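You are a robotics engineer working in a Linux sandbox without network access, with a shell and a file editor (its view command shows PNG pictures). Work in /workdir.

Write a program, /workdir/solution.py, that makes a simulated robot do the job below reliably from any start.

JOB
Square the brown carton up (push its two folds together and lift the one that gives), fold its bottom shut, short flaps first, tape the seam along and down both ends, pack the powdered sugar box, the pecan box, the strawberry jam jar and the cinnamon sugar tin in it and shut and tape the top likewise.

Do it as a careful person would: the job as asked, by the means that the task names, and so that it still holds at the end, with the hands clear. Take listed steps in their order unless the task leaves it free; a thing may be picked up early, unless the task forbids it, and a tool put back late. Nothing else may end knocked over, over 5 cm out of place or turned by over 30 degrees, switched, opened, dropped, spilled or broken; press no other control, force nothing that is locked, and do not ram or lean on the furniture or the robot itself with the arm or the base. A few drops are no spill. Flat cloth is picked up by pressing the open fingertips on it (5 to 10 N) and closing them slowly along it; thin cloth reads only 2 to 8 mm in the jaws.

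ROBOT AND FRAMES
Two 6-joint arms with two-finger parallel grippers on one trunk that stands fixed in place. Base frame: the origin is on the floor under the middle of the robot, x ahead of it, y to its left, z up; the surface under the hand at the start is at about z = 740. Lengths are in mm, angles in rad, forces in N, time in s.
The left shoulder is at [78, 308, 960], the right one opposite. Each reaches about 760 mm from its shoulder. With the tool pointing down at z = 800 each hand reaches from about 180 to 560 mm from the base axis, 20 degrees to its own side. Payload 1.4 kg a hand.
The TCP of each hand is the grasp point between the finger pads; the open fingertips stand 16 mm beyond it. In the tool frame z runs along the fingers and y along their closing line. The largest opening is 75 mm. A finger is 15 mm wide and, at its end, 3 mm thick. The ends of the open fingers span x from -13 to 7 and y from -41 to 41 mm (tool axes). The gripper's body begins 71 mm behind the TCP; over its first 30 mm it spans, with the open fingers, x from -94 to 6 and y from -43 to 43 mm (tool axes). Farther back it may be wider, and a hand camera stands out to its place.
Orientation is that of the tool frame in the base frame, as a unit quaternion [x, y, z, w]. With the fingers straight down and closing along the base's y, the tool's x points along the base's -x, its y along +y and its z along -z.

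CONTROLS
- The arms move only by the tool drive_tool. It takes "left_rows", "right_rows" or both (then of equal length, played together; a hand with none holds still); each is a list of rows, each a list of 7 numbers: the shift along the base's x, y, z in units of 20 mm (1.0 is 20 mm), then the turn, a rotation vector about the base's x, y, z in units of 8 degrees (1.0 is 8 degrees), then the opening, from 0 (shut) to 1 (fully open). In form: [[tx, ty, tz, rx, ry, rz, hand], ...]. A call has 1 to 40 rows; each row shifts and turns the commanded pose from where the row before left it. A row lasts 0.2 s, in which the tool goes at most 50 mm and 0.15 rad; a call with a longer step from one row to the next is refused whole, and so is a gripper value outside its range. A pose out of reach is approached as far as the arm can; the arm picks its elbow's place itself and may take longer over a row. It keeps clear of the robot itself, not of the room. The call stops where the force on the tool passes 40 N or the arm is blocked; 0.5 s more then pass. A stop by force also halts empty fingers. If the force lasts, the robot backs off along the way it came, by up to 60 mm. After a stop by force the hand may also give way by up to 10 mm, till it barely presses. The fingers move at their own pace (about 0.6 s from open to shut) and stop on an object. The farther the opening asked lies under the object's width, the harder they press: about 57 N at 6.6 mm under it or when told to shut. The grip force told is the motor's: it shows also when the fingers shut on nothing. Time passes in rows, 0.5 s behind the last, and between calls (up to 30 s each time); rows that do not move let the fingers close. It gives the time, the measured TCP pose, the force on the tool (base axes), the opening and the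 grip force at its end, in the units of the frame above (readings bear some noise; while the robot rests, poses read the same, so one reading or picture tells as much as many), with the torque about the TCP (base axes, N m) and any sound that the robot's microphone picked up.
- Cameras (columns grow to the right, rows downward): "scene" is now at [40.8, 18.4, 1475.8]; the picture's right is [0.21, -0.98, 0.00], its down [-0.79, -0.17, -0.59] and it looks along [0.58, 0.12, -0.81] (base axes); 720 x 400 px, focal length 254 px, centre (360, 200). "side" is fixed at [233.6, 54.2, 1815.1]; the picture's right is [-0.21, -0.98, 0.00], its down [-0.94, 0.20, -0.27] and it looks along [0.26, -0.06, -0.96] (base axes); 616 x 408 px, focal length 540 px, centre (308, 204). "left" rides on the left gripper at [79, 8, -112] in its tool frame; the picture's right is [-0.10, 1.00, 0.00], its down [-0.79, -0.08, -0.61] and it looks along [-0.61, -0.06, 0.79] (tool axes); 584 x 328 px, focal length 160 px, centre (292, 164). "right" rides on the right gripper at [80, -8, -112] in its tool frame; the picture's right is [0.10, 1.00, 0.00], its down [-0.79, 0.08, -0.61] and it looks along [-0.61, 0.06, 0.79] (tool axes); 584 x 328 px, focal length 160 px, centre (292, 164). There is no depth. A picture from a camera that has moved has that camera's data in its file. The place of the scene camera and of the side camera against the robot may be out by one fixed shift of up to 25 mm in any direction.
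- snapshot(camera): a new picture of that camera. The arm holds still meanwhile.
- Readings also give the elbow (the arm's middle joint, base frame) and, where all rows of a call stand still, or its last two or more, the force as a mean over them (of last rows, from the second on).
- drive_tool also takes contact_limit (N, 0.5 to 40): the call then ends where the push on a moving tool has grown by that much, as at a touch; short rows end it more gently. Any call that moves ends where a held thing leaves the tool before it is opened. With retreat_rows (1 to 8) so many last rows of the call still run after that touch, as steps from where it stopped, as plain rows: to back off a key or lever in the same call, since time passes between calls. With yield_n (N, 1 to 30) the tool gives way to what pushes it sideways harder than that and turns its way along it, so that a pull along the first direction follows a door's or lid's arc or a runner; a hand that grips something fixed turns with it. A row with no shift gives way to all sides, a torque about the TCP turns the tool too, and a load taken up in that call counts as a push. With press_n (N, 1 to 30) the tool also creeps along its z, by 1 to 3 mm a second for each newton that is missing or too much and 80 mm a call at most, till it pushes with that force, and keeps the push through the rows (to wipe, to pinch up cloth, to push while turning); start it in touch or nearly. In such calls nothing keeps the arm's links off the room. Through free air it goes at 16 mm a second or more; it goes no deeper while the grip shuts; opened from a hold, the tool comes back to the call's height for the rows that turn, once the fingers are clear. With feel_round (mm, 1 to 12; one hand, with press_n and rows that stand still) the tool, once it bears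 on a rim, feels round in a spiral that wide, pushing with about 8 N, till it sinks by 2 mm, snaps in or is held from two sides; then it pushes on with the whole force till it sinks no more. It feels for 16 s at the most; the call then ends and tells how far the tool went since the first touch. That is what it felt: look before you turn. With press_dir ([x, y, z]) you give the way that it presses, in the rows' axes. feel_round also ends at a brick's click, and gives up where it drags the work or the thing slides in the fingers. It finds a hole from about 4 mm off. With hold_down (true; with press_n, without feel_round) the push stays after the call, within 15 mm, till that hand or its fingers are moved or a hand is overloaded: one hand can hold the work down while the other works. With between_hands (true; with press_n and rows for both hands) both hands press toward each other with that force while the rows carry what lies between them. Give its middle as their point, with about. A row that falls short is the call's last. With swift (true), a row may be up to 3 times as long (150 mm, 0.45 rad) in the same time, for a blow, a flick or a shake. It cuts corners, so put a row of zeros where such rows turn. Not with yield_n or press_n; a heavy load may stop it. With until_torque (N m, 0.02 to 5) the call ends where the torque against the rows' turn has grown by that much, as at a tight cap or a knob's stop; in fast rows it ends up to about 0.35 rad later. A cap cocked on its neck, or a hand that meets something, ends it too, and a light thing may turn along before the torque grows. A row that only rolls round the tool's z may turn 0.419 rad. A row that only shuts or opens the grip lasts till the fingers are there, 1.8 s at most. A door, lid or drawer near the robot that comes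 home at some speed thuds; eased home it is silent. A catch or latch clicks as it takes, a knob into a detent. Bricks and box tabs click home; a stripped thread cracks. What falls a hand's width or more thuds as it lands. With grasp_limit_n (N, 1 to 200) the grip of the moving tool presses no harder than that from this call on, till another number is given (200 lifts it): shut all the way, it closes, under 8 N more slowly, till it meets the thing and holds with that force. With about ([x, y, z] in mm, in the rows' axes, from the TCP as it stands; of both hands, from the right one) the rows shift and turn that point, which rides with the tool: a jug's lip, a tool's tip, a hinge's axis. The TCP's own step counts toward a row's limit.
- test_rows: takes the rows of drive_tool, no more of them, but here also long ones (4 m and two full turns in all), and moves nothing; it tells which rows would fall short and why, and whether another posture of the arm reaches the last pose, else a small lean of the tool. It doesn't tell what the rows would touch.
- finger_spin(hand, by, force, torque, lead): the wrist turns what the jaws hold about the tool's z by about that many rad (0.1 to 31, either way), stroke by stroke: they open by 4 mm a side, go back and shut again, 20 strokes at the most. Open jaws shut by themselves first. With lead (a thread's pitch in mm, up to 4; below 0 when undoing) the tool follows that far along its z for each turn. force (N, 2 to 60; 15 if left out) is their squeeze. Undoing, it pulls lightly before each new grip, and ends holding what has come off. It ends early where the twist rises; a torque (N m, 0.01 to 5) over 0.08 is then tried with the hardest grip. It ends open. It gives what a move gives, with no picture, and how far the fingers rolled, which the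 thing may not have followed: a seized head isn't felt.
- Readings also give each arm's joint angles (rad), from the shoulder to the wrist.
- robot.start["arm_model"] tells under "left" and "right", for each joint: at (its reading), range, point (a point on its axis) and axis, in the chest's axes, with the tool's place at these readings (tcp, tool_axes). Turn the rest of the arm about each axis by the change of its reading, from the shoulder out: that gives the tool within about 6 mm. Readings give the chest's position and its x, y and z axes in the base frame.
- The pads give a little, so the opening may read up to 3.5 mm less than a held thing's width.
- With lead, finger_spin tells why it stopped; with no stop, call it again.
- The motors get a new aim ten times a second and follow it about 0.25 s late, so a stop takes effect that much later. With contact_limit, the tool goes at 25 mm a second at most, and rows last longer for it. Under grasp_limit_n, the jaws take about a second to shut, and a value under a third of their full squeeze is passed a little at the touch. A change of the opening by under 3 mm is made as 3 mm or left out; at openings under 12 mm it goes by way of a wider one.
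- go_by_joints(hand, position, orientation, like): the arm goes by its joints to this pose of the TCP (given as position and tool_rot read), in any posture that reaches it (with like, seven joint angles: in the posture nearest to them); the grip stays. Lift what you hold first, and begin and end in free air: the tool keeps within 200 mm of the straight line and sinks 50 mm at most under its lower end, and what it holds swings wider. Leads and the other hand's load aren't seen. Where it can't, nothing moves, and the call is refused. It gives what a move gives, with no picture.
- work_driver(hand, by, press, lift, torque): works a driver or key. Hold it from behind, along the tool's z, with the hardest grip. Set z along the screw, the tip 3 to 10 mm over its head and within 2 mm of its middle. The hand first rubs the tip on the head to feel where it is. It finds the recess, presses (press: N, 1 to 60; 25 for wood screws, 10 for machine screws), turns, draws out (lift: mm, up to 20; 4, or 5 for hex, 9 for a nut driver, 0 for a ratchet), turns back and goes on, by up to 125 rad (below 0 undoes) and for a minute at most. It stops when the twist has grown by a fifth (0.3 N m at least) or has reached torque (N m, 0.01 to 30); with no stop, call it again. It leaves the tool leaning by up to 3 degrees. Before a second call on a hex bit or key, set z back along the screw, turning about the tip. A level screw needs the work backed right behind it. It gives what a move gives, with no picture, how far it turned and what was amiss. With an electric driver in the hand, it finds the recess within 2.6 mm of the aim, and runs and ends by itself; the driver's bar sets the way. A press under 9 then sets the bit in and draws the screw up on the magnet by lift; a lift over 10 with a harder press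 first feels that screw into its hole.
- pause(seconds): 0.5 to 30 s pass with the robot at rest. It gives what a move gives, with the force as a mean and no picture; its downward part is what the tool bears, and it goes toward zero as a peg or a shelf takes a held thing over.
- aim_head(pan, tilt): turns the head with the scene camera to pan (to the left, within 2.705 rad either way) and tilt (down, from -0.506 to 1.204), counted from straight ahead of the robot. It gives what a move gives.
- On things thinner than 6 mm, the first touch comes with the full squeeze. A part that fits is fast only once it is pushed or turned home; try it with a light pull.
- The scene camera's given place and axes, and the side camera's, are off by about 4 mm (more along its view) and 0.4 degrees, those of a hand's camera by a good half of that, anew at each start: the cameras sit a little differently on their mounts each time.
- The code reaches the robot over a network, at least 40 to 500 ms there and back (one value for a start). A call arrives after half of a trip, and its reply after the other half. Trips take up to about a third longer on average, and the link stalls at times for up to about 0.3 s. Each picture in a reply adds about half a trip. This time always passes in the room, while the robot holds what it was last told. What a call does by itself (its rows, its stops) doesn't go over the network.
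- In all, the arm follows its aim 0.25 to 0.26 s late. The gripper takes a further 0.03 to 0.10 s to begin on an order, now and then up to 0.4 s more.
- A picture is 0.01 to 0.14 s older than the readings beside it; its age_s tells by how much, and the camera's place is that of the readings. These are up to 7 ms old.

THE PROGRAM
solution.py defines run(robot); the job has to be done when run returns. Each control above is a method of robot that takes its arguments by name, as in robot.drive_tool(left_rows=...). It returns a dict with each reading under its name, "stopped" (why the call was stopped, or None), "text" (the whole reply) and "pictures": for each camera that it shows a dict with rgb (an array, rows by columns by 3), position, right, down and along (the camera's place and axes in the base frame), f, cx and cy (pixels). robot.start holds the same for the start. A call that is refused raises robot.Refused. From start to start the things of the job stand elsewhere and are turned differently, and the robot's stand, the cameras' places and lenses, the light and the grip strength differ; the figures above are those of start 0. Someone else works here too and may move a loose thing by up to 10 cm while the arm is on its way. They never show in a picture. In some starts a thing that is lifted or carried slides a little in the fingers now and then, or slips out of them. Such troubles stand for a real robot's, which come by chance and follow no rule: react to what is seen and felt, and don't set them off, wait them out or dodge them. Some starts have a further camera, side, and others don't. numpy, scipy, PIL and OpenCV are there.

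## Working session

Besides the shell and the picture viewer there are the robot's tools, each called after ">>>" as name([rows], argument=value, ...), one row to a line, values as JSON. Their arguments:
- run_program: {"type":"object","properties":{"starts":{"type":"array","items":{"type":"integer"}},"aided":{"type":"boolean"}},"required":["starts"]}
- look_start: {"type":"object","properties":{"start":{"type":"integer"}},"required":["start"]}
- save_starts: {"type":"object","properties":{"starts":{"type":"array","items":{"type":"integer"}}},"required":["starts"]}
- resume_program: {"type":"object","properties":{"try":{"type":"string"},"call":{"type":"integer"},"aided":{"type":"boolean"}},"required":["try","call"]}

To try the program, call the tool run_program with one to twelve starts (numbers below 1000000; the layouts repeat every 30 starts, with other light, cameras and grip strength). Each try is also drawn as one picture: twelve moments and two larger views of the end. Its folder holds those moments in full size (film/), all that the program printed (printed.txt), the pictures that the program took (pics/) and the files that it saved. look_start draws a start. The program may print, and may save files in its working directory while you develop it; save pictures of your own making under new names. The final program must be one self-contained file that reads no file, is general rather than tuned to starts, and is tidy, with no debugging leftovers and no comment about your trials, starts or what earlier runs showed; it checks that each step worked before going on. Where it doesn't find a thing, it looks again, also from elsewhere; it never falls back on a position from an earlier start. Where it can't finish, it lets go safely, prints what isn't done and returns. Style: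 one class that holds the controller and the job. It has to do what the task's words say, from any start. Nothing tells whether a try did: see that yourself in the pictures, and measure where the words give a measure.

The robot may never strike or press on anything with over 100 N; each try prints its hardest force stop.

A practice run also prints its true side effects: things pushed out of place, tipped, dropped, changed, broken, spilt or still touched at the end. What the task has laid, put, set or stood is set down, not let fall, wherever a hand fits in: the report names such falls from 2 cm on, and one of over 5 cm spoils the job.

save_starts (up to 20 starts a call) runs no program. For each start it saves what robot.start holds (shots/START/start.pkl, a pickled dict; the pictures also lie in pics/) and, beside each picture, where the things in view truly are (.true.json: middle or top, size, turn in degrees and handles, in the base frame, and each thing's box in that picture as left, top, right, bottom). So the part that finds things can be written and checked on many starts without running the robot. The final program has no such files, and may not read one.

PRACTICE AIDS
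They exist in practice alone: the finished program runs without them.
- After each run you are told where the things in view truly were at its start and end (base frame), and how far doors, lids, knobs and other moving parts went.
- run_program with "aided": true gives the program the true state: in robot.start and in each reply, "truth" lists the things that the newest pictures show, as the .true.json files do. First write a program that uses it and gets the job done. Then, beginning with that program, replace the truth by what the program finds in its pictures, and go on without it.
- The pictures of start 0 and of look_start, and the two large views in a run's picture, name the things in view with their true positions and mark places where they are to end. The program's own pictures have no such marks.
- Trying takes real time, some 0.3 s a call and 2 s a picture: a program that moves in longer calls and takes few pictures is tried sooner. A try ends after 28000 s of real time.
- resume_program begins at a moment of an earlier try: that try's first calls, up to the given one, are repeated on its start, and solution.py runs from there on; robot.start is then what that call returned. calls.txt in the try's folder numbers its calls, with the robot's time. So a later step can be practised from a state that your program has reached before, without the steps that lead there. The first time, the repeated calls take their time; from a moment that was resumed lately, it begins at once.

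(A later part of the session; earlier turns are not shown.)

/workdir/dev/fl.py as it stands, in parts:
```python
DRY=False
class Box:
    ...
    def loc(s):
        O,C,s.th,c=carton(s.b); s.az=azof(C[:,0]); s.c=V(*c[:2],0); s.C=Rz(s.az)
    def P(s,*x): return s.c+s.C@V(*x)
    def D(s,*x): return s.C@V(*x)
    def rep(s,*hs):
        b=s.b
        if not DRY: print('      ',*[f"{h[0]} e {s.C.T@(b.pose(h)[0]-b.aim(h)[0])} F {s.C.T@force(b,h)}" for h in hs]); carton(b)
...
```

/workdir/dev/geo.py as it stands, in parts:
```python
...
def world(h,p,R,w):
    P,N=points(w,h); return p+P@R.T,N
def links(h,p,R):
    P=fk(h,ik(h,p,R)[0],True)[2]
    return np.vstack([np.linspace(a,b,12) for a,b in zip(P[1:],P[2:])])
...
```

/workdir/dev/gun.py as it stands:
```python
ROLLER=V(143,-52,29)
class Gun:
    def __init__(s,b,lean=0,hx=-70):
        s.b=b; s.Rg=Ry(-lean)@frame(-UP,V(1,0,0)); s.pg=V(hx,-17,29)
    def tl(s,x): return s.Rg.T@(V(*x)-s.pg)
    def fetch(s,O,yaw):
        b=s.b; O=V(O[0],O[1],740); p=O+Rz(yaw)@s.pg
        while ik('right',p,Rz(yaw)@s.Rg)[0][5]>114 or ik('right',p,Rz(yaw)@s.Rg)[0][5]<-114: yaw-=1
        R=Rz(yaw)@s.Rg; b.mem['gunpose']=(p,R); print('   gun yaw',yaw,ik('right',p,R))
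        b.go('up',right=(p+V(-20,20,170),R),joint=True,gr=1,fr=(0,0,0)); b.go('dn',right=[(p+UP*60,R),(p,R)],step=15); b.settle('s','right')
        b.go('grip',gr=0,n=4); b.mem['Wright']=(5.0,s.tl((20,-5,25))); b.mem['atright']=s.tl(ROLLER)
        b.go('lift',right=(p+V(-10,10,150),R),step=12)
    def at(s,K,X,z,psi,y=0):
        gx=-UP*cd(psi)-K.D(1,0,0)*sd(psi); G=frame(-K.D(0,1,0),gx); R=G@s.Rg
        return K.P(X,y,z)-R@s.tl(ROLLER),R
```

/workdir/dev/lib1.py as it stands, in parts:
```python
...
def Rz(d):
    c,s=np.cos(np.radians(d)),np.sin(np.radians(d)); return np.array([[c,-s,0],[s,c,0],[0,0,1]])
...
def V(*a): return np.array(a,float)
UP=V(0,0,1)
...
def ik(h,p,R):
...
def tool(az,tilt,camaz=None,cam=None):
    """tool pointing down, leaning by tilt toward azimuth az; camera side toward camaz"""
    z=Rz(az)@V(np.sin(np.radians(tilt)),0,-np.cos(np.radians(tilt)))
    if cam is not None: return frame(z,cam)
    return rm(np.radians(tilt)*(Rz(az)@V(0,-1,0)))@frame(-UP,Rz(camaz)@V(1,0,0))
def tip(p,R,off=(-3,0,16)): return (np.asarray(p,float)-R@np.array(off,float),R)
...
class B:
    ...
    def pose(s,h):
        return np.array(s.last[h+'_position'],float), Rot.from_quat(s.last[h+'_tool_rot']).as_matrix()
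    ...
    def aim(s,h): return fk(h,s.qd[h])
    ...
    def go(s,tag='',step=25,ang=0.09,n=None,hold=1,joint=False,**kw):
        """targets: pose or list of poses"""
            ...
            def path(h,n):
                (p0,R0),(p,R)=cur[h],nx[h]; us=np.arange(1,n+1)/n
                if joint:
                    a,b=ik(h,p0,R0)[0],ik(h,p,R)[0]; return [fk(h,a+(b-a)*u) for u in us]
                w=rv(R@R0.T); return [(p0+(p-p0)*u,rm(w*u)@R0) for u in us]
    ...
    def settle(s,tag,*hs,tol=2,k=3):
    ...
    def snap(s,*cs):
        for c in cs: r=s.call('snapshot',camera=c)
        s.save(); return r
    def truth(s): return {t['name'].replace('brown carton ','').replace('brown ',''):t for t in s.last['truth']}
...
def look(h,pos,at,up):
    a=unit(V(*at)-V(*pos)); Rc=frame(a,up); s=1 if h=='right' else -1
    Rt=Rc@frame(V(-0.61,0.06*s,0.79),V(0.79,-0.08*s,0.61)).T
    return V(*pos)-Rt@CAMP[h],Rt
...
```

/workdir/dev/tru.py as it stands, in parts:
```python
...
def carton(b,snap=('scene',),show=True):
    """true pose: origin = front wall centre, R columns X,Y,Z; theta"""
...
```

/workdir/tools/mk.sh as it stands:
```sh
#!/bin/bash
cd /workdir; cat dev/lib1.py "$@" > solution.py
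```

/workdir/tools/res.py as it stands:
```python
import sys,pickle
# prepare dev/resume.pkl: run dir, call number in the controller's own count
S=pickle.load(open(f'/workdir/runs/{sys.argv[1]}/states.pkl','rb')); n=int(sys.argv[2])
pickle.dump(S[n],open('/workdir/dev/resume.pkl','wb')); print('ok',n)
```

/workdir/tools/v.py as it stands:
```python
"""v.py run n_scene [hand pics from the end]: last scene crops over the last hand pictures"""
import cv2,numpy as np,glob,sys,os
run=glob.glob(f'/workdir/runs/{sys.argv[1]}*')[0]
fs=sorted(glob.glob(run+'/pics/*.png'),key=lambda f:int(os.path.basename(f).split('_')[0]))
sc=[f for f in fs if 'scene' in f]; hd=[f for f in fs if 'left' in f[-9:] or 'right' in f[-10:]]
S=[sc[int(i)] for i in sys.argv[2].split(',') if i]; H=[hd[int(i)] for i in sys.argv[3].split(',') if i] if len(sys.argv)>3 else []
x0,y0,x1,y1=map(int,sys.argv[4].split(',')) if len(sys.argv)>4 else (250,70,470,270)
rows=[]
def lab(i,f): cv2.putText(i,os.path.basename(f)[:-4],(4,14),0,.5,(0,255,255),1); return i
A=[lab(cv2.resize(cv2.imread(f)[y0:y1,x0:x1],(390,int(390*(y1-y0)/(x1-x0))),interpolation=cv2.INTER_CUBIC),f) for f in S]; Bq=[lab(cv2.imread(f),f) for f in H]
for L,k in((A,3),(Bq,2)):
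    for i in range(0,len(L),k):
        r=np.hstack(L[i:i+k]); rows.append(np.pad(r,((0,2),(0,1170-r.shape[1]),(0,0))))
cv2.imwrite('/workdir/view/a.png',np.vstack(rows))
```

```bash
cd /workdir; cat > dev/e24.py <<'E'
def run(robot):
    b=B(robot); b.quiet=True; K=Box(b); P,D=K.P,K.D; g=Gun(b); top=924
    b.go('hold',fl=-UP*7,n=4); K.rep('left')
    b.go('away',right=[(b.aim('right')[0]+UP*30+D(40,0,0),None),(V(430,-470,1000),tool(-30,20,camaz=30))])
    g.fetch((509,-581),13)
    b.go('carry',right=[(V(440,-520,1020),tool(-10,30,cam=V(1,0.4,0))),g.at(K,190,top+10,25)],joint=True); K.loc()
    def ro(t):
        if DRY: return
        p,R=b.pose('right'); print('   ',t,'roller',K.C.T@(p+R@g.tl(ROLLER)-K.c)-UP*top,b.last['stopped'] or '')
    b.go('pre',right=g.at(K,135,top-50,30)); b.settle('s','right'); ro('pre'); b.snap('right')
    b.go('in',right=g.at(K,115,top-50,30),step=6); b.go('pr',fr=D(-4,0,0),n=3,hold=3); ro('pr'); carton(b)
    b.go('up',right=g.at(K,115,top-10,30),step=5); ro('up'); carton(b)
    b.go('c1',right=g.at(K,112,top+8,28),fr=D(-3,0,-4),step=4); ro('c1')
    b.go('c2',right=g.at(K,95,top+11,22),fr=D(-1,0,-8),step=4); ro('c2'); carton(b)
    b.go('al',right=g.at(K,30,top+11,10),step=6); ro('al'); carton(b); b.snap('right','left')
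    print([k for k in b.truth()])
E
python3 tools/dry.py fl.py+gun.py+e24.py 060_start0 251 440 -227.5 -64 918 nolong 2>&1| grep -v '^    '; tools/mk.sh dev/tru.py dev/fl.py dev/gun.py dev/e24.py;  python3 tools/res.py 060_start0 251
```

```text
hold   l: ik 41 box 38 ; hh 6 finger/rail
   !! unreachable away right [ 430. -470. 1000.] [-30.1   6.6  98.1  55.3   0.  119.9] -1.9459037253624132
away   r: ik -62 box 82 ; hh 29 finger/rail
   gun yaw -101 (array([ -34.5,   57.4,   68. ,   54.6,    0. , -113.5]), np.float64(4.49917551300797))
up     r: ik 3 box 100 ; 
dn     r: ik 4 box 35 ; 
grip   r: ik 4 box 35 ; 
lift   r: ik 5 box 46 ; 
carry  r: ik 1 box 149 ; 
pre    r: ik 24 box 122 ; 
in     r: ik 26 box 103 ; 
pr     r: ik 27 box 103 ; 
up     r: ik 27 box 105 ; 
c1     r: ik 27 box 124 ; 
c2     r: ik 28 box 126 ; 
al     r: ik 31 box 115 ; 
[]
ok 251
```

```bash
cd /workdir; sed -i 's/yaw-=1/yaw+=1/' dev/gun.py; python3 - <<'E'
s=open('dev/e24.py').read()
s=s.replace("(V(430,-470,1000),tool(-30,20,camaz=30))])","(V(450,-470,1000),tool(-25,25,camaz=-130))])")
s=s.replace("tool(-10,30,cam=V(1,0.4,0))","tool(10,40,cam=V(0,1,0))")
open('dev/e24.py','w').write(s)
E
python3 tools/dry.py fl.py+gun.py+e24.py 060_start0 251 440 -227.5 -64 918 nolong 2>&1| grep -v '^    '|head -9; tools/mk.sh dev/tru.py dev/fl.py dev/gun.py dev/e24.py
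```

```text
hold   l: ik 41 box 38 ; hh 6 finger/rail
away   r: ik 9 box 87 ; hh 29 finger/rail
   gun yaw 23 (array([-43.8,  57.4,  67.9,  54.7,   0. , 113.2]), np.float64(4.843995816219788))
up     r: ik 5 box 92 ; 
dn     r: ik 5 box 35 ; 
grip   r: ik 5 box 35 ; 
lift   r: ik 5 box 46 ; 
carry  r: ik 9 box 173 ; 
pre    r: ik 24 box 122 ; 
```

>>> resume_program(try="runs/060_start0", call=251, aided=true)

```text
start 0: the program ran to its end; ended at 444 s after 28 calls; force stops 1, the hardest at 40 N; side effects: brunch carton back bottom is still touched; brunch carton front bottom is still touched; gc gun is still touched; picture: runs/061_start0/film.png
truly, at the start (base frame, mm): brown carton middle [454.0, -240.0, 742.0], turned -102.0 degrees; powdered sugar box middle [575.0, 171.0, 762.0], turned -152.0 degrees; brown carton inside top [405.0, -230.0, 813.0], turned -102.0 degrees; pecan box middle [491.0, 125.0, 760.0], turned -152.0 degrees; strawberry jam jar middle [622.0, 85.0, 766.0], turned -152.0 degrees; cinnamon sugar tin middle [538.0, 39.0, 764.0], turned -152.0 degrees; brown carton front bottom flap middle [364.0, -221.0, 742.0], turned to 0.0 degrees (shut 90.0, open 0.0); brown carton left bottom flap middle [374.0, -193.0, 748.0], turned to 0.0 degrees (shut 90.0, open 0.0); brown carton back bottom flap middle [335.0, -358.0, 751.0], turned to 0.0 degrees (shut 90.0, open 0.0); brown carton left wall middle [460.0, -211.0, 748.0], turned to 2.0 degrees (shut 90.0, open 0.0); brown carton back wall middle [424.0, -377.0, 751.0], turned to 178.0 degrees (shut 90.0, open 0.0); brown carton left top flap middle [545.0, -229.0, 748.0], turned to 0.0 degrees (shut 90.0, open 0.0); brown carton front top flap middle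 [543.0, -260.0, 742.0], turned to 0.0 degrees (shut 90.0, open 0.0); yellow napkin middle [486.0, 499.0, 764.0], its own corners [[453.0, 529.0, 741.0], [474.0, 381.0, 745.0], [515.0, 525.0, 799.0], [494.0, 623.0, 729.0]], 22% lying open; brown carton back top flap middle [514.0, -396.0, 751.0], turned to 0.0 degrees (shut 90.0, open 0.0); red tape gun middle [509.0, -581.0, 769.0], turned 13.0 degrees
truly, at the end (base frame, mm): brown carton middle [375.0, -257.0, 867.0], turned -64.0 degrees; powdered sugar box middle [575.0, 171.0, 762.0], turned -152.0 degrees; brown carton inside top [440.0, -226.0, 916.0], turned -64.0 degrees; pecan box middle [491.0, 125.0, 760.0], turned -152.0 degrees; strawberry jam jar middle [622.0, 85.0, 766.0], turned -152.0 degrees; cinnamon sugar tin middle [538.0, 39.0, 764.0], turned -152.0 degrees; brown carton left bottom flap middle [411.0, -168.0, 918.0], turned to 90.0 degrees (shut 90.0, open 0.0); brown carton front bottom flap middle [407.0, -242.0, 922.0], turned to 90.3 degrees (shut 90.0, open 0.0); brown carton back bottom flap middle [473.0, -212.0, 922.0], turned to 90.3 degrees (shut 90.0, open 0.0); brown carton left wall middle [396.0, -136.0, 866.0], turned to 88.8 degrees (shut 90.0, open 0.0); red tape gun middle [504.0, -379.0, 1050.0], turned -133.0 degrees; brown carton back wall middle [505.0, -196.0, 867.0], turned to 91.2 degrees (shut 90.0, open 0.0); brown carton right bottom flap middle [470.0, -286.0, 919.0], turned to 90.0 degrees (shut 90.0, open 0.0); brown carton left top flap middle [396.0, -136.0, 779.0], turned to -0.0 degrees (shut 90.0, open 0.0); brown carton front top flap middle [377.0, -257.0, 775.0], turned to 3.1 degrees (shut 90.0, open 0.0); toppings tray middle [556.0, 106.0, 746.0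], turned -152.0 degrees
truly, parts that move: brown carton front bottom flap turns from 90 (shut) to 0 (open) degrees: 0 at the start, -2.8 to 90.3 on the way, 90.3 at the end; brown carton left bottom flap turns from 90 (shut) to 0 (open) degrees: 0 at the start, 0 to 91.7 on the way, 90 at the end; brown carton back bottom flap turns from 90 (shut) to 0 (open) degrees: 0 at the start, 0 to 90.5 on the way, 90.3 at the end; brown carton left wall turns from 90 (shut) to 0 (open) degrees: 2 at the start, 2 to 89.4 on the way, 88.8 at the end; brown carton back wall turns from 90 (shut) to 0 (open) degrees: 178 at the start, 90.6 to 178 on the way, 91.2 at the end; brown carton left top flap turns from 90 (shut) to 0 (open) degrees: 0 at the start, 0 to 0 on the way, -0 at the end; brown carton front top flap turns from 90 (shut) to 0 (open) degrees: 0 at the start, -1.1 to 8 on the way, 3.1 at the end; brown carton back top flap turns from 90 (shut) to 0 (open) degrees: 0 at the start, -1.7 to 2.3 on the way, 1.2 at the end
   ~#252 th 89 c [ 440.  -227.5  866.3] Xaz -64 up [   0. -100.   -0.] bB=84 fB=82 lB=89 rB=89 fT=4 res0 
       l e [ 0.2 -0.1 -3.2] F [-0.5 -0.  -6.3]
   ~#254 th 89 c [ 440.  -227.5  866.3] Xaz -64 up [   0. -100.   -0.] bB=90 fB=89 lB=90 rB=90 fT=4 res0 
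   gun yaw 23 (array([-43.8,  57.4,  67.9,  54.7,   0. , 113.2]), np.float64(4.843995816219788))
   ~#262 th 89 c [ 440.7 -227.5  866.3] Xaz -64 up [  -0. -100.    0.] bB=90 fB=90 lB=90 rB=90 fT=3 res1 
    pre roller [135.2  -1.9 -51.5] 
    pr roller [105.7  -1.7 -48.1] 
   ~#270 th 89 c [ 440.8 -227.5  866.3] Xaz -64 up [   0. -100.    0.] bB=90 fB=90 lB=90 rB=90 fT=3 res1 
    up roller [105.7  -1.2  -8.2] 
   ~#272 th 89 c [ 440.9 -227.5  866.3] Xaz -64 up [   0. -100.    0.] bB=90 fB=90 lB=90 rB=90 fT=3 res1 
    c1 roller [107.6  -4.3  -6.5] 
    c2 roller [108.7  -6.5 -20.9] 
   ~#275 th 89 c [ 441.  -227.5  866.3] Xaz -64 up [  -0. -100.   -0.] bB=90 fB=90 lB=90 rB=90 fT=3 res0 
    al roller [105.5  -2.9 -16.9] 
   ~#277 th 89 c [ 440.4 -227.   866.8] Xaz -64 up [   1. -100.    0.] bB=90 fB=90 lB=90 rB=90 fT=3 res1 
['carton', 'powdered sugar box', 'inside', 'pecan box', 'strawberry jam jar', 'cinnamon sugar tin', 'left bottom flap', 'front bottom flap', 'back bottom flap', 'left wall', 'red tape gun', 'back wall', 'right bottom flap', 'left top flap', 'front top flap', 'toppings tray']
```

```bash
cd /workdir; python3 tools/v.py 061 -4,-3,-1 -3,-2 270,60,500,270; ls runs/061_start0/film
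```

```text
00_328s.png
01_346s.png
02_365s.png
03_385s.png
04_391s.png
05_392s.png
06_422s.png
07_431s.png
08_433s.png
09_439s.png
10_443s.png
11_444s.png
```

View /workdir/view/a.png

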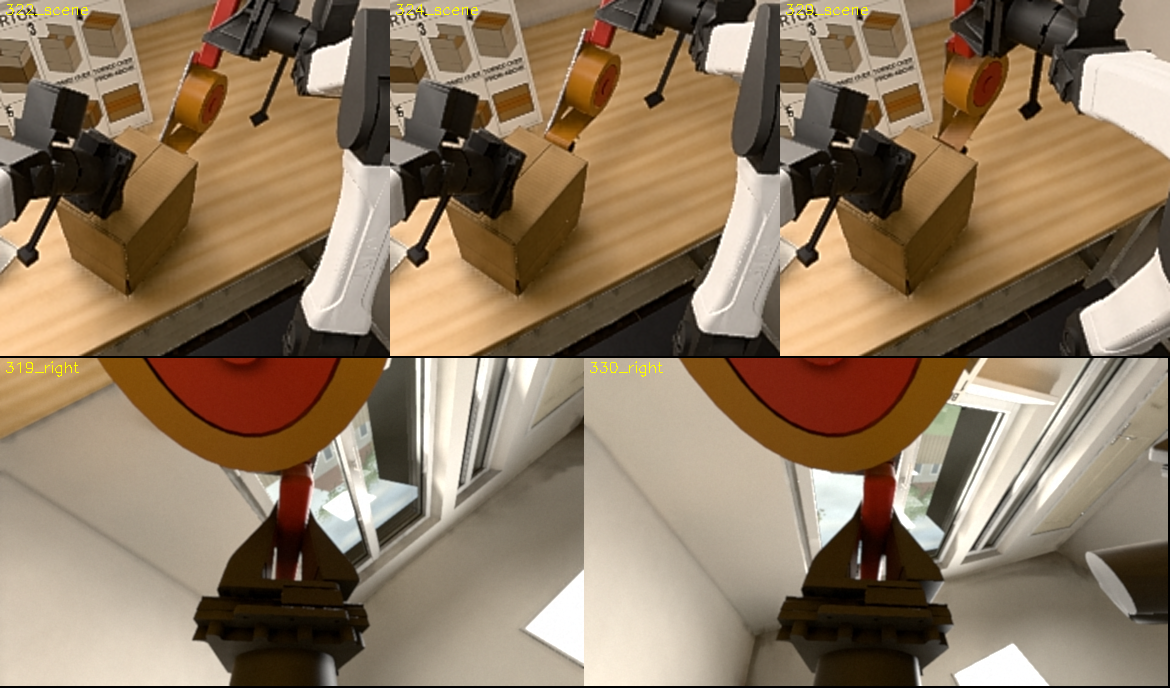

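```bash
cd /workdir; cat > dev/e25.py <<'E'
def run(robot):
    b=B(robot); b.quiet=True; K=Box(b); P,D=K.P,K.D; g=Gun(b); top=924
    def ro(t):
        if DRY: return
        p,R=b.pose('right'); print('   ',t,'roller',K.C.T@(p+R@g.tl(ROLLER)-K.c)-UP*top,b.last['stopped'] or '')
    for z in (0,6,12,18):
        b.go('c1',right=g.at(K,112,top+z,28),fr=D(-3.5,0,0),step=3); ro(z)
        p,R=b.pose('right')
        if (K.C.T@(p+R@g.tl(ROLLER)-K.c))[0]<97: break
    b.go('c2',right=g.at(K,85,top+11,22),fr=D(0,0,-6),step=4); ro('c2'); carton(b)
    b.go('al',right=g.at(K,50,top+11,12),step=6); ro('al'); carton(b)
    b.go('al',right=g.at(K,10,top+11,12),step=6); ro('al'); carton(b)
    print([k for k in b.truth()])
E
tools/mk.sh dev/tru.py dev/fl.py dev/gun.py dev/e25.py;  python3 tools/res.py 061_start0 272
```

```text
ok 272
```

>>> resume_program(try="runs/061_start0", call=272, aided=true)

```text
start 0: the program ran to its end; ended at 445 s after 8 calls; force stops 0; side effects: brunch carton back bottom is still touched; brunch carton front bottom is still touched; gc gun is still touched; picture: runs/062_start0/film.png
truly, at the start (base frame, mm): brown carton middle [454.0, -240.0, 742.0], turned -102.0 degrees; powdered sugar box middle [575.0, 171.0, 762.0], turned -152.0 degrees; brown carton inside top [405.0, -230.0, 813.0], turned -102.0 degrees; pecan box middle [491.0, 125.0, 760.0], turned -152.0 degrees; strawberry jam jar middle [622.0, 85.0, 766.0], turned -152.0 degrees; cinnamon sugar tin middle [538.0, 39.0, 764.0], turned -152.0 degrees; brown carton front bottom flap middle [364.0, -221.0, 742.0], turned to 0.0 degrees (shut 90.0, open 0.0); brown carton left bottom flap middle [374.0, -193.0, 748.0], turned to 0.0 degrees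 (shut 90.0, open 0.0); brown carton back bottom flap middle [335.0, -358.0, 751.0], turned to 0.0 degrees (shut 90.0, open 0.0); brown carton left wall middle [460.0, -211.0, 748.0], turned to 2.0 degrees (shut 90.0, open 0.0); brown carton back wall middle [424.0, -377.0, 751.0], turned to 178.0 degrees (shut 90.0, open 0.0); brown carton left top flap middle [545.0, -229.0, 748.0], turned to 0.0 degrees (shut 90.0, open 0.0); brown carton front top flap middle [543.0, -260.0, 742.0], turned to 0.0 degrees (shut 90.0, open 0.0); yellow napkin middle [486.0, 499.0, 764.0], its own corners [[453.0, 529.0, 741.0], [474.0, 381.0, 745.0], [515.0, 525.0, 799.0], [494.0, 623.0, 729.0]], 22% lying open; brown carton back top flap middle [514.0, -396.0, 751.0], turned to 0.0 degrees (shut 90.0, open 0.0); red tape gun middle [509.0, -581.0, 769.0], turned 13.0 degrees
truly, at the end (base frame, mm): brown carton middle [376.0, -258.0, 866.0], turned -64.0 degrees; powdered sugar box middle [575.0, 171.0, 762.0], turned -152.0 degrees; brown carton inside top [440.0, -226.0, 916.0], turned -64.0 degrees; pecan box middle [491.0, 125.0, 760.0], turned -152.0 degrees; strawberry jam jar middle [622.0, 85.0, 766.0], turned -152.0 degrees; cinnamon sugar tin middle [538.0, 39.0, 764.0], turned -152.0 degrees; brown carton left bottom flap middle [411.0, -168.0, 918.0], turned to 90.0 degrees (shut 90.0, open 0.0); brown carton front bottom flap middle [408.0, -242.0, 922.0], turned to 90.3 degrees (shut 90.0, open 0.0); brown carton back bottom flap middle [474.0, -213.0, 922.0], turned to 90.3 degrees (shut 90.0, open 0.0); brown carton left wall middle [396.0, -136.0, 866.0], turned to 88.8 degrees (shut 90.0, open 0.0); red tape gun middle [484.0, -317.0, 1065.0], turned 119.0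 degrees; brown carton back wall middle [506.0, -197.0, 866.0], turned to 91.2 degrees (shut 90.0, open 0.0); brown carton left top flap middle [396.0, -136.0, 779.0], turned to -0.0 degrees (shut 90.0, open 0.0); brown carton front top flap middle [377.0, -257.0, 775.0], turned to 3.2 degrees (shut 90.0, open 0.0); toppings tray middle [556.0, 106.0, 746.0], turned -152.0 degrees; carton leaflet middle [807.0, -213.0, 873.0], turned -90.0 degrees
truly, parts that move: brown carton front bottom flap turns from 90 (shut) to 0 (open) degrees: 0 at the start, 0 to 90.3 on the way, 90.3 at the end; brown carton left bottom flap turns from 90 (shut) to 0 (open) degrees: 0 at the start, 0 to 90 on the way, 90 at the end; brown carton back bottom flap turns from 90 (shut) to 0 (open) degrees: 0 at the start, 0 to 90.3 on the way, 90.3 at the end; brown carton left wall turns from 90 (shut) to 0 (open) degrees: 2 at the start, 2 to 88.8 on the way, 88.8 at the end; brown carton back wall turns from 90 (shut) to 0 (open) degrees: 178 at the start, 91.2 to 178 on the way, 91.2 at the end; brown carton left top flap turns from 90 (shut) to 0 (open) degrees: 0 at the start, 0 to 0 on the way, -0 at the end; brown carton front top flap turns from 90 (shut) to 0 (open) degrees: 0 at the start, 0 to 4.1 on the way, 3.2 at the end; brown carton back top flap turns from 90 (shut) to 0 (open) degrees: 0 at the start, 0 to 0 on the way, 0 at the end
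   ~#273 th 89 c [ 440.9 -227.5  866.3] Xaz -64 up [  -0. -100.    0.] bB=90 fB=90 lB=90 rB=90 fT=3 res1 
    0 roller [83.3 -4.  11.5] 
    c2 roller [79.3 -2.7  9.1] 
   ~#276 th 89 c [ 441.  -227.5  866.2] Xaz -64 up [  -0. -100.   -0.] bB=90 fB=90 lB=90 rB=90 fT=3 res0 
    al roller [57.   3.6  9.3] 
   ~#278 th 89 c [ 441.  -227.5  866.2] Xaz -64 up [  -0. -100.   -0.] bB=90 fB=90 lB=90 rB=90 fT=3 res0 
    al roller [18.9  2.8  9.9] 
   ~#280 th 89 c [ 441.  -227.5  866.2] Xaz -64 up [  -0. -100.   -0.] bB=90 fB=90 lB=90 rB=90 fT=3 res0 
['carton', 'powdered sugar box', 'inside', 'pecan box', 'strawberry jam jar', 'cinnamon sugar tin', 'left bottom flap', 'front bottom flap', 'back bottom flap', 'left wall', 'red tape gun', 'back wall', 'right bottom flap', 'left top flap', 'right wall', 'front top flap']
```

```bash
cd /workdir; python3 tools/v.py 062 -3,-2,-1 "" 300,80,450,230
```

```text
(no output)
```

View /workdir/view/a.png

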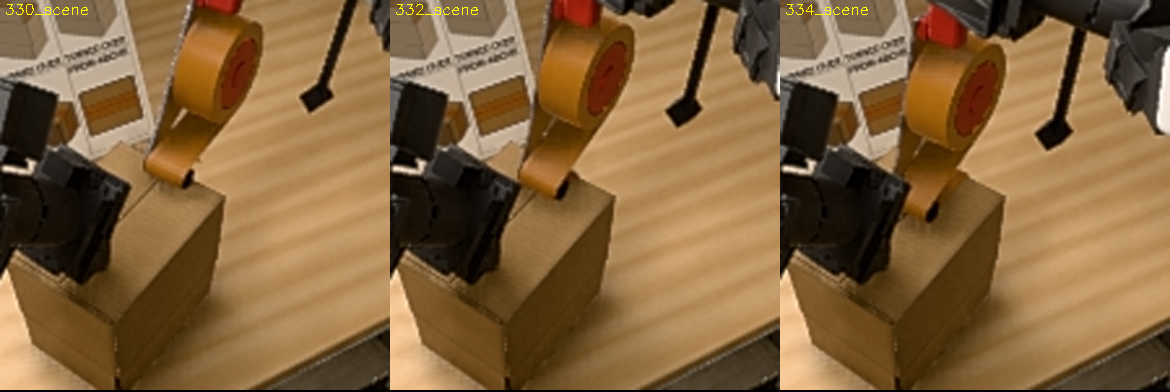

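```bash
cd /workdir; cat > dev/an5.py <<'E'
import sys; sys.path.insert(0,'/workdir/dev')
from lib1 import *; import geo
for az,c,top in ((-64,(440,-227),924),(-75,(440,-227),924)):
  C=Rz(az); c=V(*c,0); out=[]
  for X in (-70,-40,-10):
    for da in range(-70,1,10):
      for tilt in (35,45,55):
        for roll in range(-90,91,15):
            R=tool(az+da,tilt,camaz=az+da+180+roll); p,_=tip(c+C@V(X,60,top),R); q,m=ik('left',p,R)
            if m<8: continue
            Q=(geo.world('left',p,R,0)[0]-c)@C; L=(geo.links('left',p,R)-c)@C
            cl=min(Q[:,1].min(),L[:,1][L[:,0]>-330].min()-45)
            inside=(abs(Q[:,0])<110)&(abs(Q[:,1])<80)
            if Q[inside,2].min()>top-8: out.append((round(cl),X,da,tilt,roll,round(m)))
  out.sort(reverse=True); print(az,out[:12])
E
python3 dev/an5.py
```

```text
-64 [(26, -70, -30, 55, 75, 20), (24, -70, -30, 55, 60, 19), (17, -70, -30, 55, 90, 23), (14, -70, -20, 55, 60, 40), (8, -40, -20, 55, 60, 25), (6, -70, -20, 45, 60, 18), (2, -40, -20, 55, 75, 26), (2, -70, -20, 55, 75, 41), (0, -70, -20, 45, 45, 17), (-2, -70, -20, 45, 75, 21), (-4, -40, -20, 55, 90, 30), (-4, -70, -20, 55, 90, 43)]
-75 [(-24, -70, -10, 55, 90, 32), (-29, -70, -10, 55, 75, 29), (-33, -70, -10, 55, 60, 28), (-39, -40, -10, 55, 90, 17), (-40, -40, -10, 55, 75, 12), (-40, -70, 0, 55, 75, 45), (-41, -70, 0, 55, 90, 48), (-41, -70, 0, 55, 60, 43), (-43, -40, -10, 55, 60, 9), (-45, -70, 0, 45, 90, 30), (-45, -70, 0, 45, 75, 25), (-49, -40, 0, 55, 90, 37)]
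```

```bash
cd /workdir; cat > dev/e25.py <<'E'
def run(robot):
    b=B(robot); b.quiet=True; K=Box(b); P,D=K.P,K.D; g=Gun(b); top=924
    def ro(t):
        if DRY: return
        p,R=b.pose('right'); print('   ',t,'roller',K.C.T@(p+R@g.tl(ROLLER)-K.c)-UP*top,b.last['stopped'] or '')
    p,R=b.aim('left'); b.go('off',fl=(0,0,0),n=3); b.go('off',left=(p+D(-40,0,30),R)); carton(b)
    b.go('park',left=[(P(-170,60,980),R),look('left',P(-230,230,930),P(-100,0,900),-UP)],joint=True); b.snap('left')
    b.go('al',right=[g.at(K,-40,top+11,-15),g.at(K,-95,top+11,-45)],step=6); ro('al'); carton(b); b.snap('left')
    b.go('c',right=g.at(K,-112,top+7,-55),fr=D(0,0,-3),step=4); ro('c')
    b.go('c',right=g.at(K,-120,top-5,-55),fr=D(0,0,-1),step=4); ro('c'); carton(b)
    b.go('dn',right=g.at(K,-113,top-25,-55),fr=D(1.5,0,-1),step=4); ro('dn'); carton(b)
    b.go('dn',right=g.at(K,-110,top-55,-55),fr=D(2,0,-1),step=4); ro('dn'); carton(b); b.snap('left')
    for psi in (-42,-30):
        b.go('cut',right=g.at(K,-110,top-55,psi),ang=0.05); ro('cut'); carton(b); b.snap('left')
    b.go('away',right=g.at(K,-160,top-55,-30),fr=(0,0,0),step=6); ro('away'); carton(b); b.snap('left')
    print([k for k in b.truth()])
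E
python3 tools/dry.py fl.py+gun.py+e25.py 062_start0 280 441 -227.5 -64 918 nolong 2>&1| grep -v '^    '; tools/mk.sh dev/tru.py dev/fl.py dev/gun.py dev/e25.py;  python3 tools/res.py 062_start0 280
```

```text
off    l: ik 41 box 37 ; 
off    l: ik 47 box 42 ; 
   !! unreachable park left [469.8 -31.6 908.6] [-29.4  71.9  13.8  99.7 -45.5  91.7] -39.96690474561257
park   l: ik -10 box 47 ; 
al     r: ik 30 box 115 ; 
c      r: ik 30 box 127 ; 
c      r: ik 30 box 130 ; 
dn     r: ik 26 box 113 ; 
dn     r: ik 23 box 94 ; 
cut    r: ik 21 box 84 ; 
cut    r: ik 21 box 76 ; 
away   r: ik 21 box 79 ; 
[]
ok 280
```

```bash
cd /workdir; sed -i "s/look('left',P(-230,230,930),P(-100,0,900),-UP)/lookat('left',(450,110,930),(396,-136,890),zmin=830)/" dev/e25.py; python3 tools/dry.py fl.py+gun.py+e25.py 062_start0 280 441 -227.5 -64 918 nolong 2>&1| grep -v '^    ' | head -12; tools/mk.sh dev/tru.py dev/fl.py dev/gun.py dev/e25.py
```

```text
off    l: ik 41 box 37 ; 
off    l: ik 47 box 42 ; 
park   l: ik 41 box 60 ; 
al     r: ik 30 box 115 ; 
c      r: ik 30 box 127 ; hh 28 rail/tip
c      r: ik 30 box 130 ; hh 20 rail/tip
dn     r: ik 26 box 113 ; hh 7 rail/tip
dn     r: ik 23 box 94 ; hh -2 rail/tip
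cut    r: ik 21 box 84 ; hh -2 rail/tip
cut    r: ik 21 box 76 ; hh 22 rail/tip
away   r: ik 21 box 79 ; hh 21 rail/tip
[]
```

>>> resume_program(try="runs/062_start0", call=280, aided=true)

```text
start 0: the program ran to its end; ended at 483 s after 27 calls; force stops 0; side effects: gc gun is still touched; picture: runs/063_start0/film.png
truly, at the start (base frame, mm): brown carton middle [454.0, -240.0, 742.0], turned -102.0 degrees; powdered sugar box middle [575.0, 171.0, 762.0], turned -152.0 degrees; brown carton inside top [405.0, -230.0, 813.0], turned -102.0 degrees; pecan box middle [491.0, 125.0, 760.0], turned -152.0 degrees; strawberry jam jar middle [622.0, 85.0, 766.0], turned -152.0 degrees; cinnamon sugar tin middle [538.0, 39.0, 764.0], turned -152.0 degrees; brown carton front bottom flap middle [364.0, -221.0, 742.0], turned to 0.0 degrees (shut 90.0, open 0.0); brown carton left bottom flap middle [374.0, -193.0, 748.0], turned to 0.0 degrees (shut 90.0, open 0.0); brown carton back bottom flap middle [335.0, -358.0, 751.0], turned to 0.0 degrees (shut 90.0, open 0.0); brown carton left wall middle [460.0, -211.0, 748.0], turned to 2.0 degrees (shut 90.0, open 0.0); brown carton back wall middle [424.0, -377.0, 751.0], turned to 178.0 degrees (shut 90.0, open 0.0); brown carton left top flap middle [545.0, -229.0, 748.0], turned to 0.0 degrees (shut 90.0, open 0.0); brown carton front top flap middle [543.0, -260.0, 742.0], turned to 0.0 degrees (shut 90.0, open 0.0); yellow napkin middle [486.0, 499.0, 764.0], its own corners [[453.0, 529.0, 741.0], [474.0, 381.0, 745.0], [515.0, 525.0, 799.0], [494.0, 623.0, 729.0]], 22% lying open; brown carton back top flap middle [514.0, -396.0, 751.0], turned to 0.0 degrees (shut 90.0, open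 0.0); red tape gun middle [509.0, -581.0, 769.0], turned 13.0 degrees
truly, at the end (base frame, mm): brown carton middle [391.0, -292.0, 866.0], turned -64.0 degrees; powdered sugar box middle [575.0, 171.0, 762.0], turned -152.0 degrees; brown carton inside top [455.0, -260.0, 916.0], turned -64.0 degrees; pecan box middle [491.0, 125.0, 760.0], turned -152.0 degrees; strawberry jam jar middle [622.0, 85.0, 766.0], turned -152.0 degrees; cinnamon sugar tin middle [538.0, 39.0, 764.0], turned -152.0 degrees; red tape gun middle [361.0, -58.0, 1022.0], turned -64.0 degrees; brown carton left wall middle [411.0, -170.0, 866.0], turned to 88.8 degrees (shut 90.0, open 0.0); brown carton left bottom flap middle [426.0, -202.0, 918.0], turned to 90.0 degrees (shut 90.0, open 0.0); brown carton left top flap middle [411.0, -170.0, 779.0], turned to -0.0 degrees (shut 90.0, open 0.0); brown carton back bottom flap middle [489.0, -247.0, 922.0], turned to 90.3 degrees (shut 90.0, open 0.0); brown carton back wall middle [521.0, -231.0, 866.0], turned to 91.2 degrees (shut 90.0, open 0.0); toppings tray middle [556.0, 106.0, 746.0], turned -152.0 degrees; brown carton front bottom flap middle [423.0, -276.0, 922.0], turned to 90.1 degrees (shut 90.0, open 0.0); brown carton back top flap middle [520.0, -231.0, 775.0], turned to 1.4 degrees (shut 90.0, open 0.0); brown carton front top flap middle [392.0, -291.0, 775.0], turned to 1.4 degrees (shut 90.0, open 0.0)
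truly, parts that move: brown carton front bottom flap turns from 90 (shut) to 0 (open) degrees: 0 at the start, 0 to 90.3 on the way, 90.1 at the end; brown carton left bottom flap turns from 90 (shut) to 0 (open) degrees: 0 at the start, 0 to 90 on the way, 90 at the end; brown carton back bottom flap turns from 90 (shut) to 0 (open) degrees: 0 at the start, 0 to 90.3 on the way, 90.3 at the end; brown carton left wall turns from 90 (shut) to 0 (open) degrees: 2 at the start, 2 to 88.8 on the way, 88.8 at the end; brown carton back wall turns from 90 (shut) to 0 (open) degrees: 178 at the start, 91.2 to 178 on the way, 91.2 at the end; brown carton left top flap turns from 90 (shut) to 0 (open) degrees: 0 at the start, 0 to 0 on the way, -0 at the end; brown carton front top flap turns from 90 (shut) to 0 (open) degrees: 0 at the start, 0 to 3.3 on the way, 1.4 at the end; brown carton back top flap turns from 90 (shut) to 0 (open) degrees: 0 at the start, 0 to 1.6 on the way, 1.4 at the end
   ~#281 th 89 c [ 441.  -227.5  866.3] Xaz -64 up [  -0. -100.   -0.] bB=90 fB=90 lB=90 rB=90 fT=3 res0 
   ~#284 th 89 c [ 441.  -227.5  866.3] Xaz -64 up [  -0. -100.   -0.] bB=90 fB=90 lB=90 rB=90 fT=3 res0 
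    al roller [-93.6  -0.6   5.3] 
   ~#289 th 89 c [ 441.  -227.5  866.3] Xaz -64 up [  -0. -100.    0.] bB=90 fB=90 lB=90 rB=90 bT=2 res0 
    c roller [-115.8   -0.1   -3.9] 
    c roller [-116.5    1.6   -3. ] 
   ~#293 th 89 c [ 442.  -229.5  866.3] Xaz -64 up [  -0. -100.    0.] bB=90 fB=90 lB=90 rB=90 res0 
    dn roller [-110.2    6.   -11.7] 
   ~#295 th 89 c [ 444.9 -236.   866.3] Xaz -63 up [  -0. -100.   -0.] bB=90 fB=90 lB=90 res0 
    dn roller [-106.8   10.8  -28.9] 
   ~#297 th 89 c [ 447.  -238.5  866.3] Xaz -64 up [   0. -100.   -0.] bB=90 fB=90 lB=90 res0 
    cut roller [-92.7  -6.4 -52.7] 
   ~#300 th 89 c [ 453.6 -256.   866.3] Xaz -63 up [  -0. -100.   -0.] bB=90 fB=90 lB=90 res0 
    cut roller [-89.9  -6.9 -54.4] 
   ~#303 th 89 c [ 456.  -261.5  866.3] Xaz -64 up [  -0. -100.    0.] bB=90 fB=90 lB=90 rB=90 res0 
    away roller [-164.5    7.1  -50.5] 
   ~#306 th 89 c [ 456.  -261.5  866.3] Xaz -64 up [   0. -100.   -0.] bB=90 fB=90 lB=90 res0 
['carton', 'powdered sugar box', 'inside', 'pecan box', 'strawberry jam jar', 'cinnamon sugar tin', 'red tape gun', 'left wall', 'left bottom flap', 'left top flap', 'back bottom flap', 'back wall', 'toppings tray', 'front bottom flap', 'back top flap', 'front top flap']
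```

```bash
cd /workdir; python3 tools/v.py 063 0,2,4,5,7,8 -1,-4 240,60,470,270
```

```text
(no output)
```

View /workdir/view/a.png

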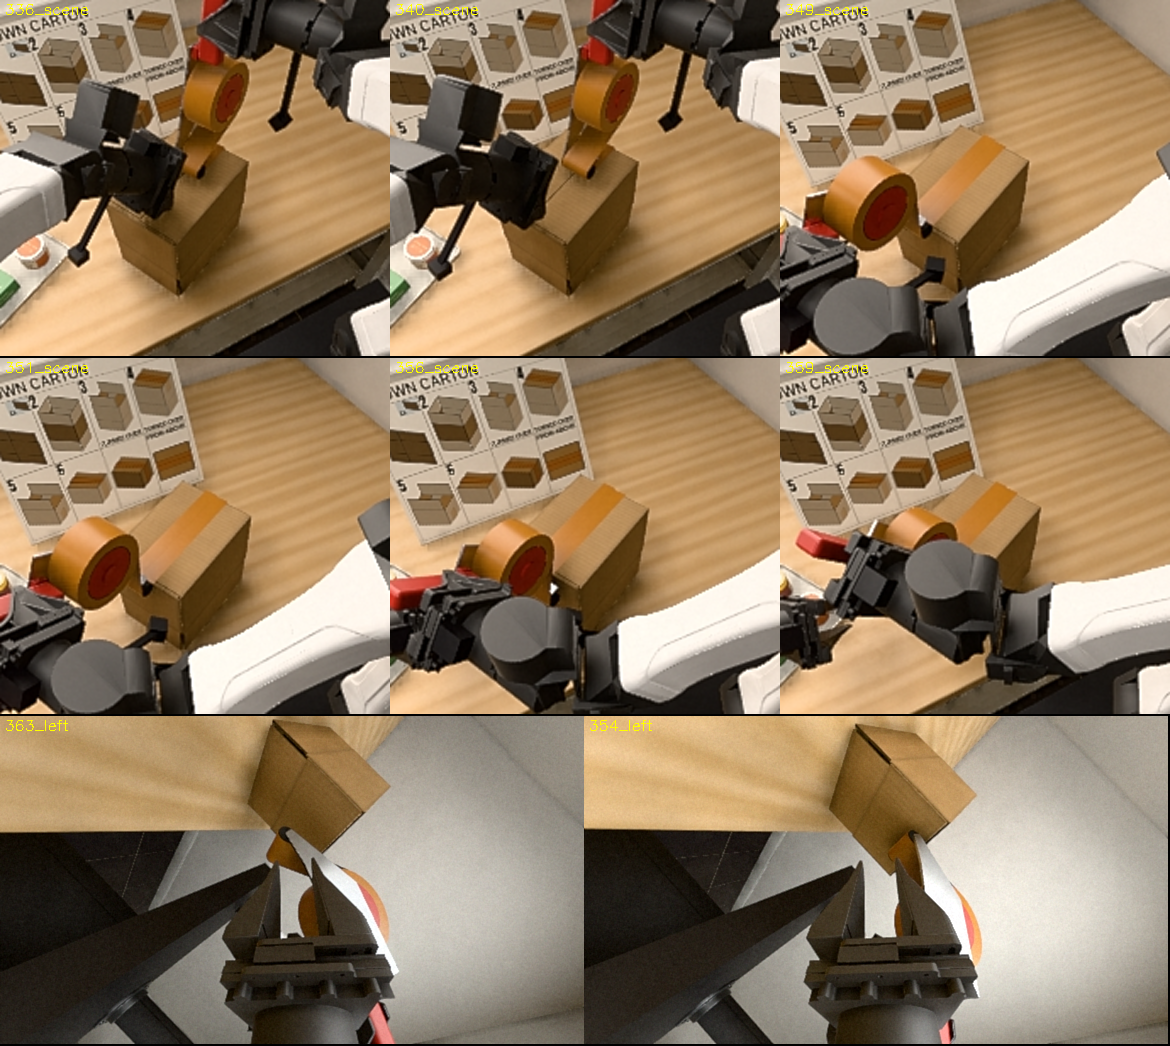

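```bash
cd /workdir
python3 - <<'E'
import cv2,numpy as np
f=cv2.imread('runs/063_start0/film.png'); print(f.shape)
r='runs/063_start0/pics/'
import glob
L=sorted(glob.glob(r+'*left.png'))[-5:]
A=[cv2.resize(cv2.imread(x)[0:160,230:400],None,fx=2,fy=2,interpolation=cv2.INTER_CUBIC)[::-1,::-1] for x in L[-3:]]
h=f.shape[0]; g=f[int(h*0.56):]; g=cv2.resize(g,(1020,int(g.shape[0]*1020/g.shape[1])))
cv2.imwrite('view/a.png',np.vstack([np.hstack(A),g]))
E
```

```text
(1000, 1280, 3)
```

View /workdir/view/a.png

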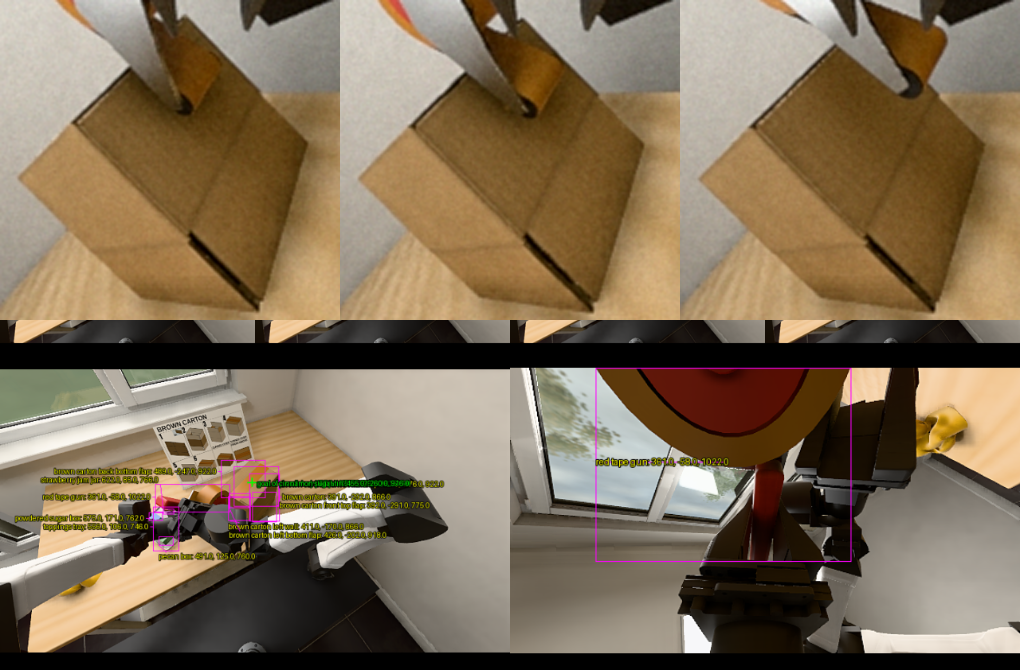

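```bash
cd /workdir; cat > dev/an5.py <<'E'
import sys; sys.path.insert(0,'/workdir/dev')
import geo
exec(open('dev/lib1.py').read()+open('dev/tru.py').read()+open('dev/fl.py').read()+open('dev/gun.py').read())
K=Box.__new__(Box)
for c in ((440,-225),(470,-210)):
 for az in (-55,-48,-40,-32):
  C=K.C=Rz(az); K.c=cc=V(*c,0); o=f'{c} {az}:'
  for top in (924,855):
    out=[]
    for X in (-70,-40):
      for da in range(-70,-10,10):
        for tilt in (40,50):
          for roll in range(0,91,15):
            R=tool(az+da,tilt,camaz=az+da+180+roll); p,_=tip(cc+C@V(X,58,top),R); q,m=ik('left',p,R)
            if m<12: continue
            Q=(geo.world('left',p,R,0)[0]-cc)@C; L=(geo.links('left',p,R)-cc)@C
            cl=min(Q[:,1].min(),L[:,1][L[:,0]>-330].min()-45)
            inside=(abs(Q[:,0])<110)&(abs(Q[:,1])<80)
            if Q[inside,2].min()>top-8: out.append((round(cl),X,da,tilt,roll,round(m)))
    out.sort(reverse=True); o+=f' L{out[0]} R'
    for lean in (0,12,24):
      g=Gun(None,lean); o+=' %d'%min(ik('right',*g.at(K,X,top+z,psi))[1] for X,z,psi in ((135,-50,25),(115,11,25),(50,11,0),(-50,11,-30),(-115,11,-52),(-115,-55,-52),(-115,-55,-35),(-150,-40,-35)))
  print(o)
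E
python3 dev/an5.py
```

```text
(440, -225) -55: L(49, -70, -40, 50, 60, 17) R 12 19 -23 L(49, -70, -40, 50, 60, 31) R 3 13 24
(440, -225) -48: L(51, -70, -50, 50, 60, 17) R 4 14 -57 L(51, -70, -50, 50, 60, 31) R -3 5 -21
(440, -225) -40: L(53, -70, -60, 50, 60, 20) R -1 -31 -96 L(53, -70, -60, 50, 60, 33) R -13 -4 -62
(440, -225) -32: L(54, -70, -70, 50, 60, 22) R -4 -76 -134 L(54, -70, -70, 50, 60, 34) R -20 -45 -102
(470, -210) -55: L(37, -70, -30, 50, 60, 27) R 17 22 -34 L(47, -70, -40, 50, 60, 16) R 8 18 14
(470, -210) -48: L(49, -70, -40, 50, 60, 27) R 9 7 -68 L(51, -70, -50, 50, 60, 16) R 2 9 -33
(470, -210) -40: L(51, -70, -50, 50, 60, 30) R 1 -42 -108 L(53, -70, -60, 50, 60, 19) R -7 -12 -75
(470, -210) -32: L(53, -70, -60, 50, 60, 32) R -3 -85 -148 L(54, -70, -70, 50, 60, 22) R -16 -56 -116
```

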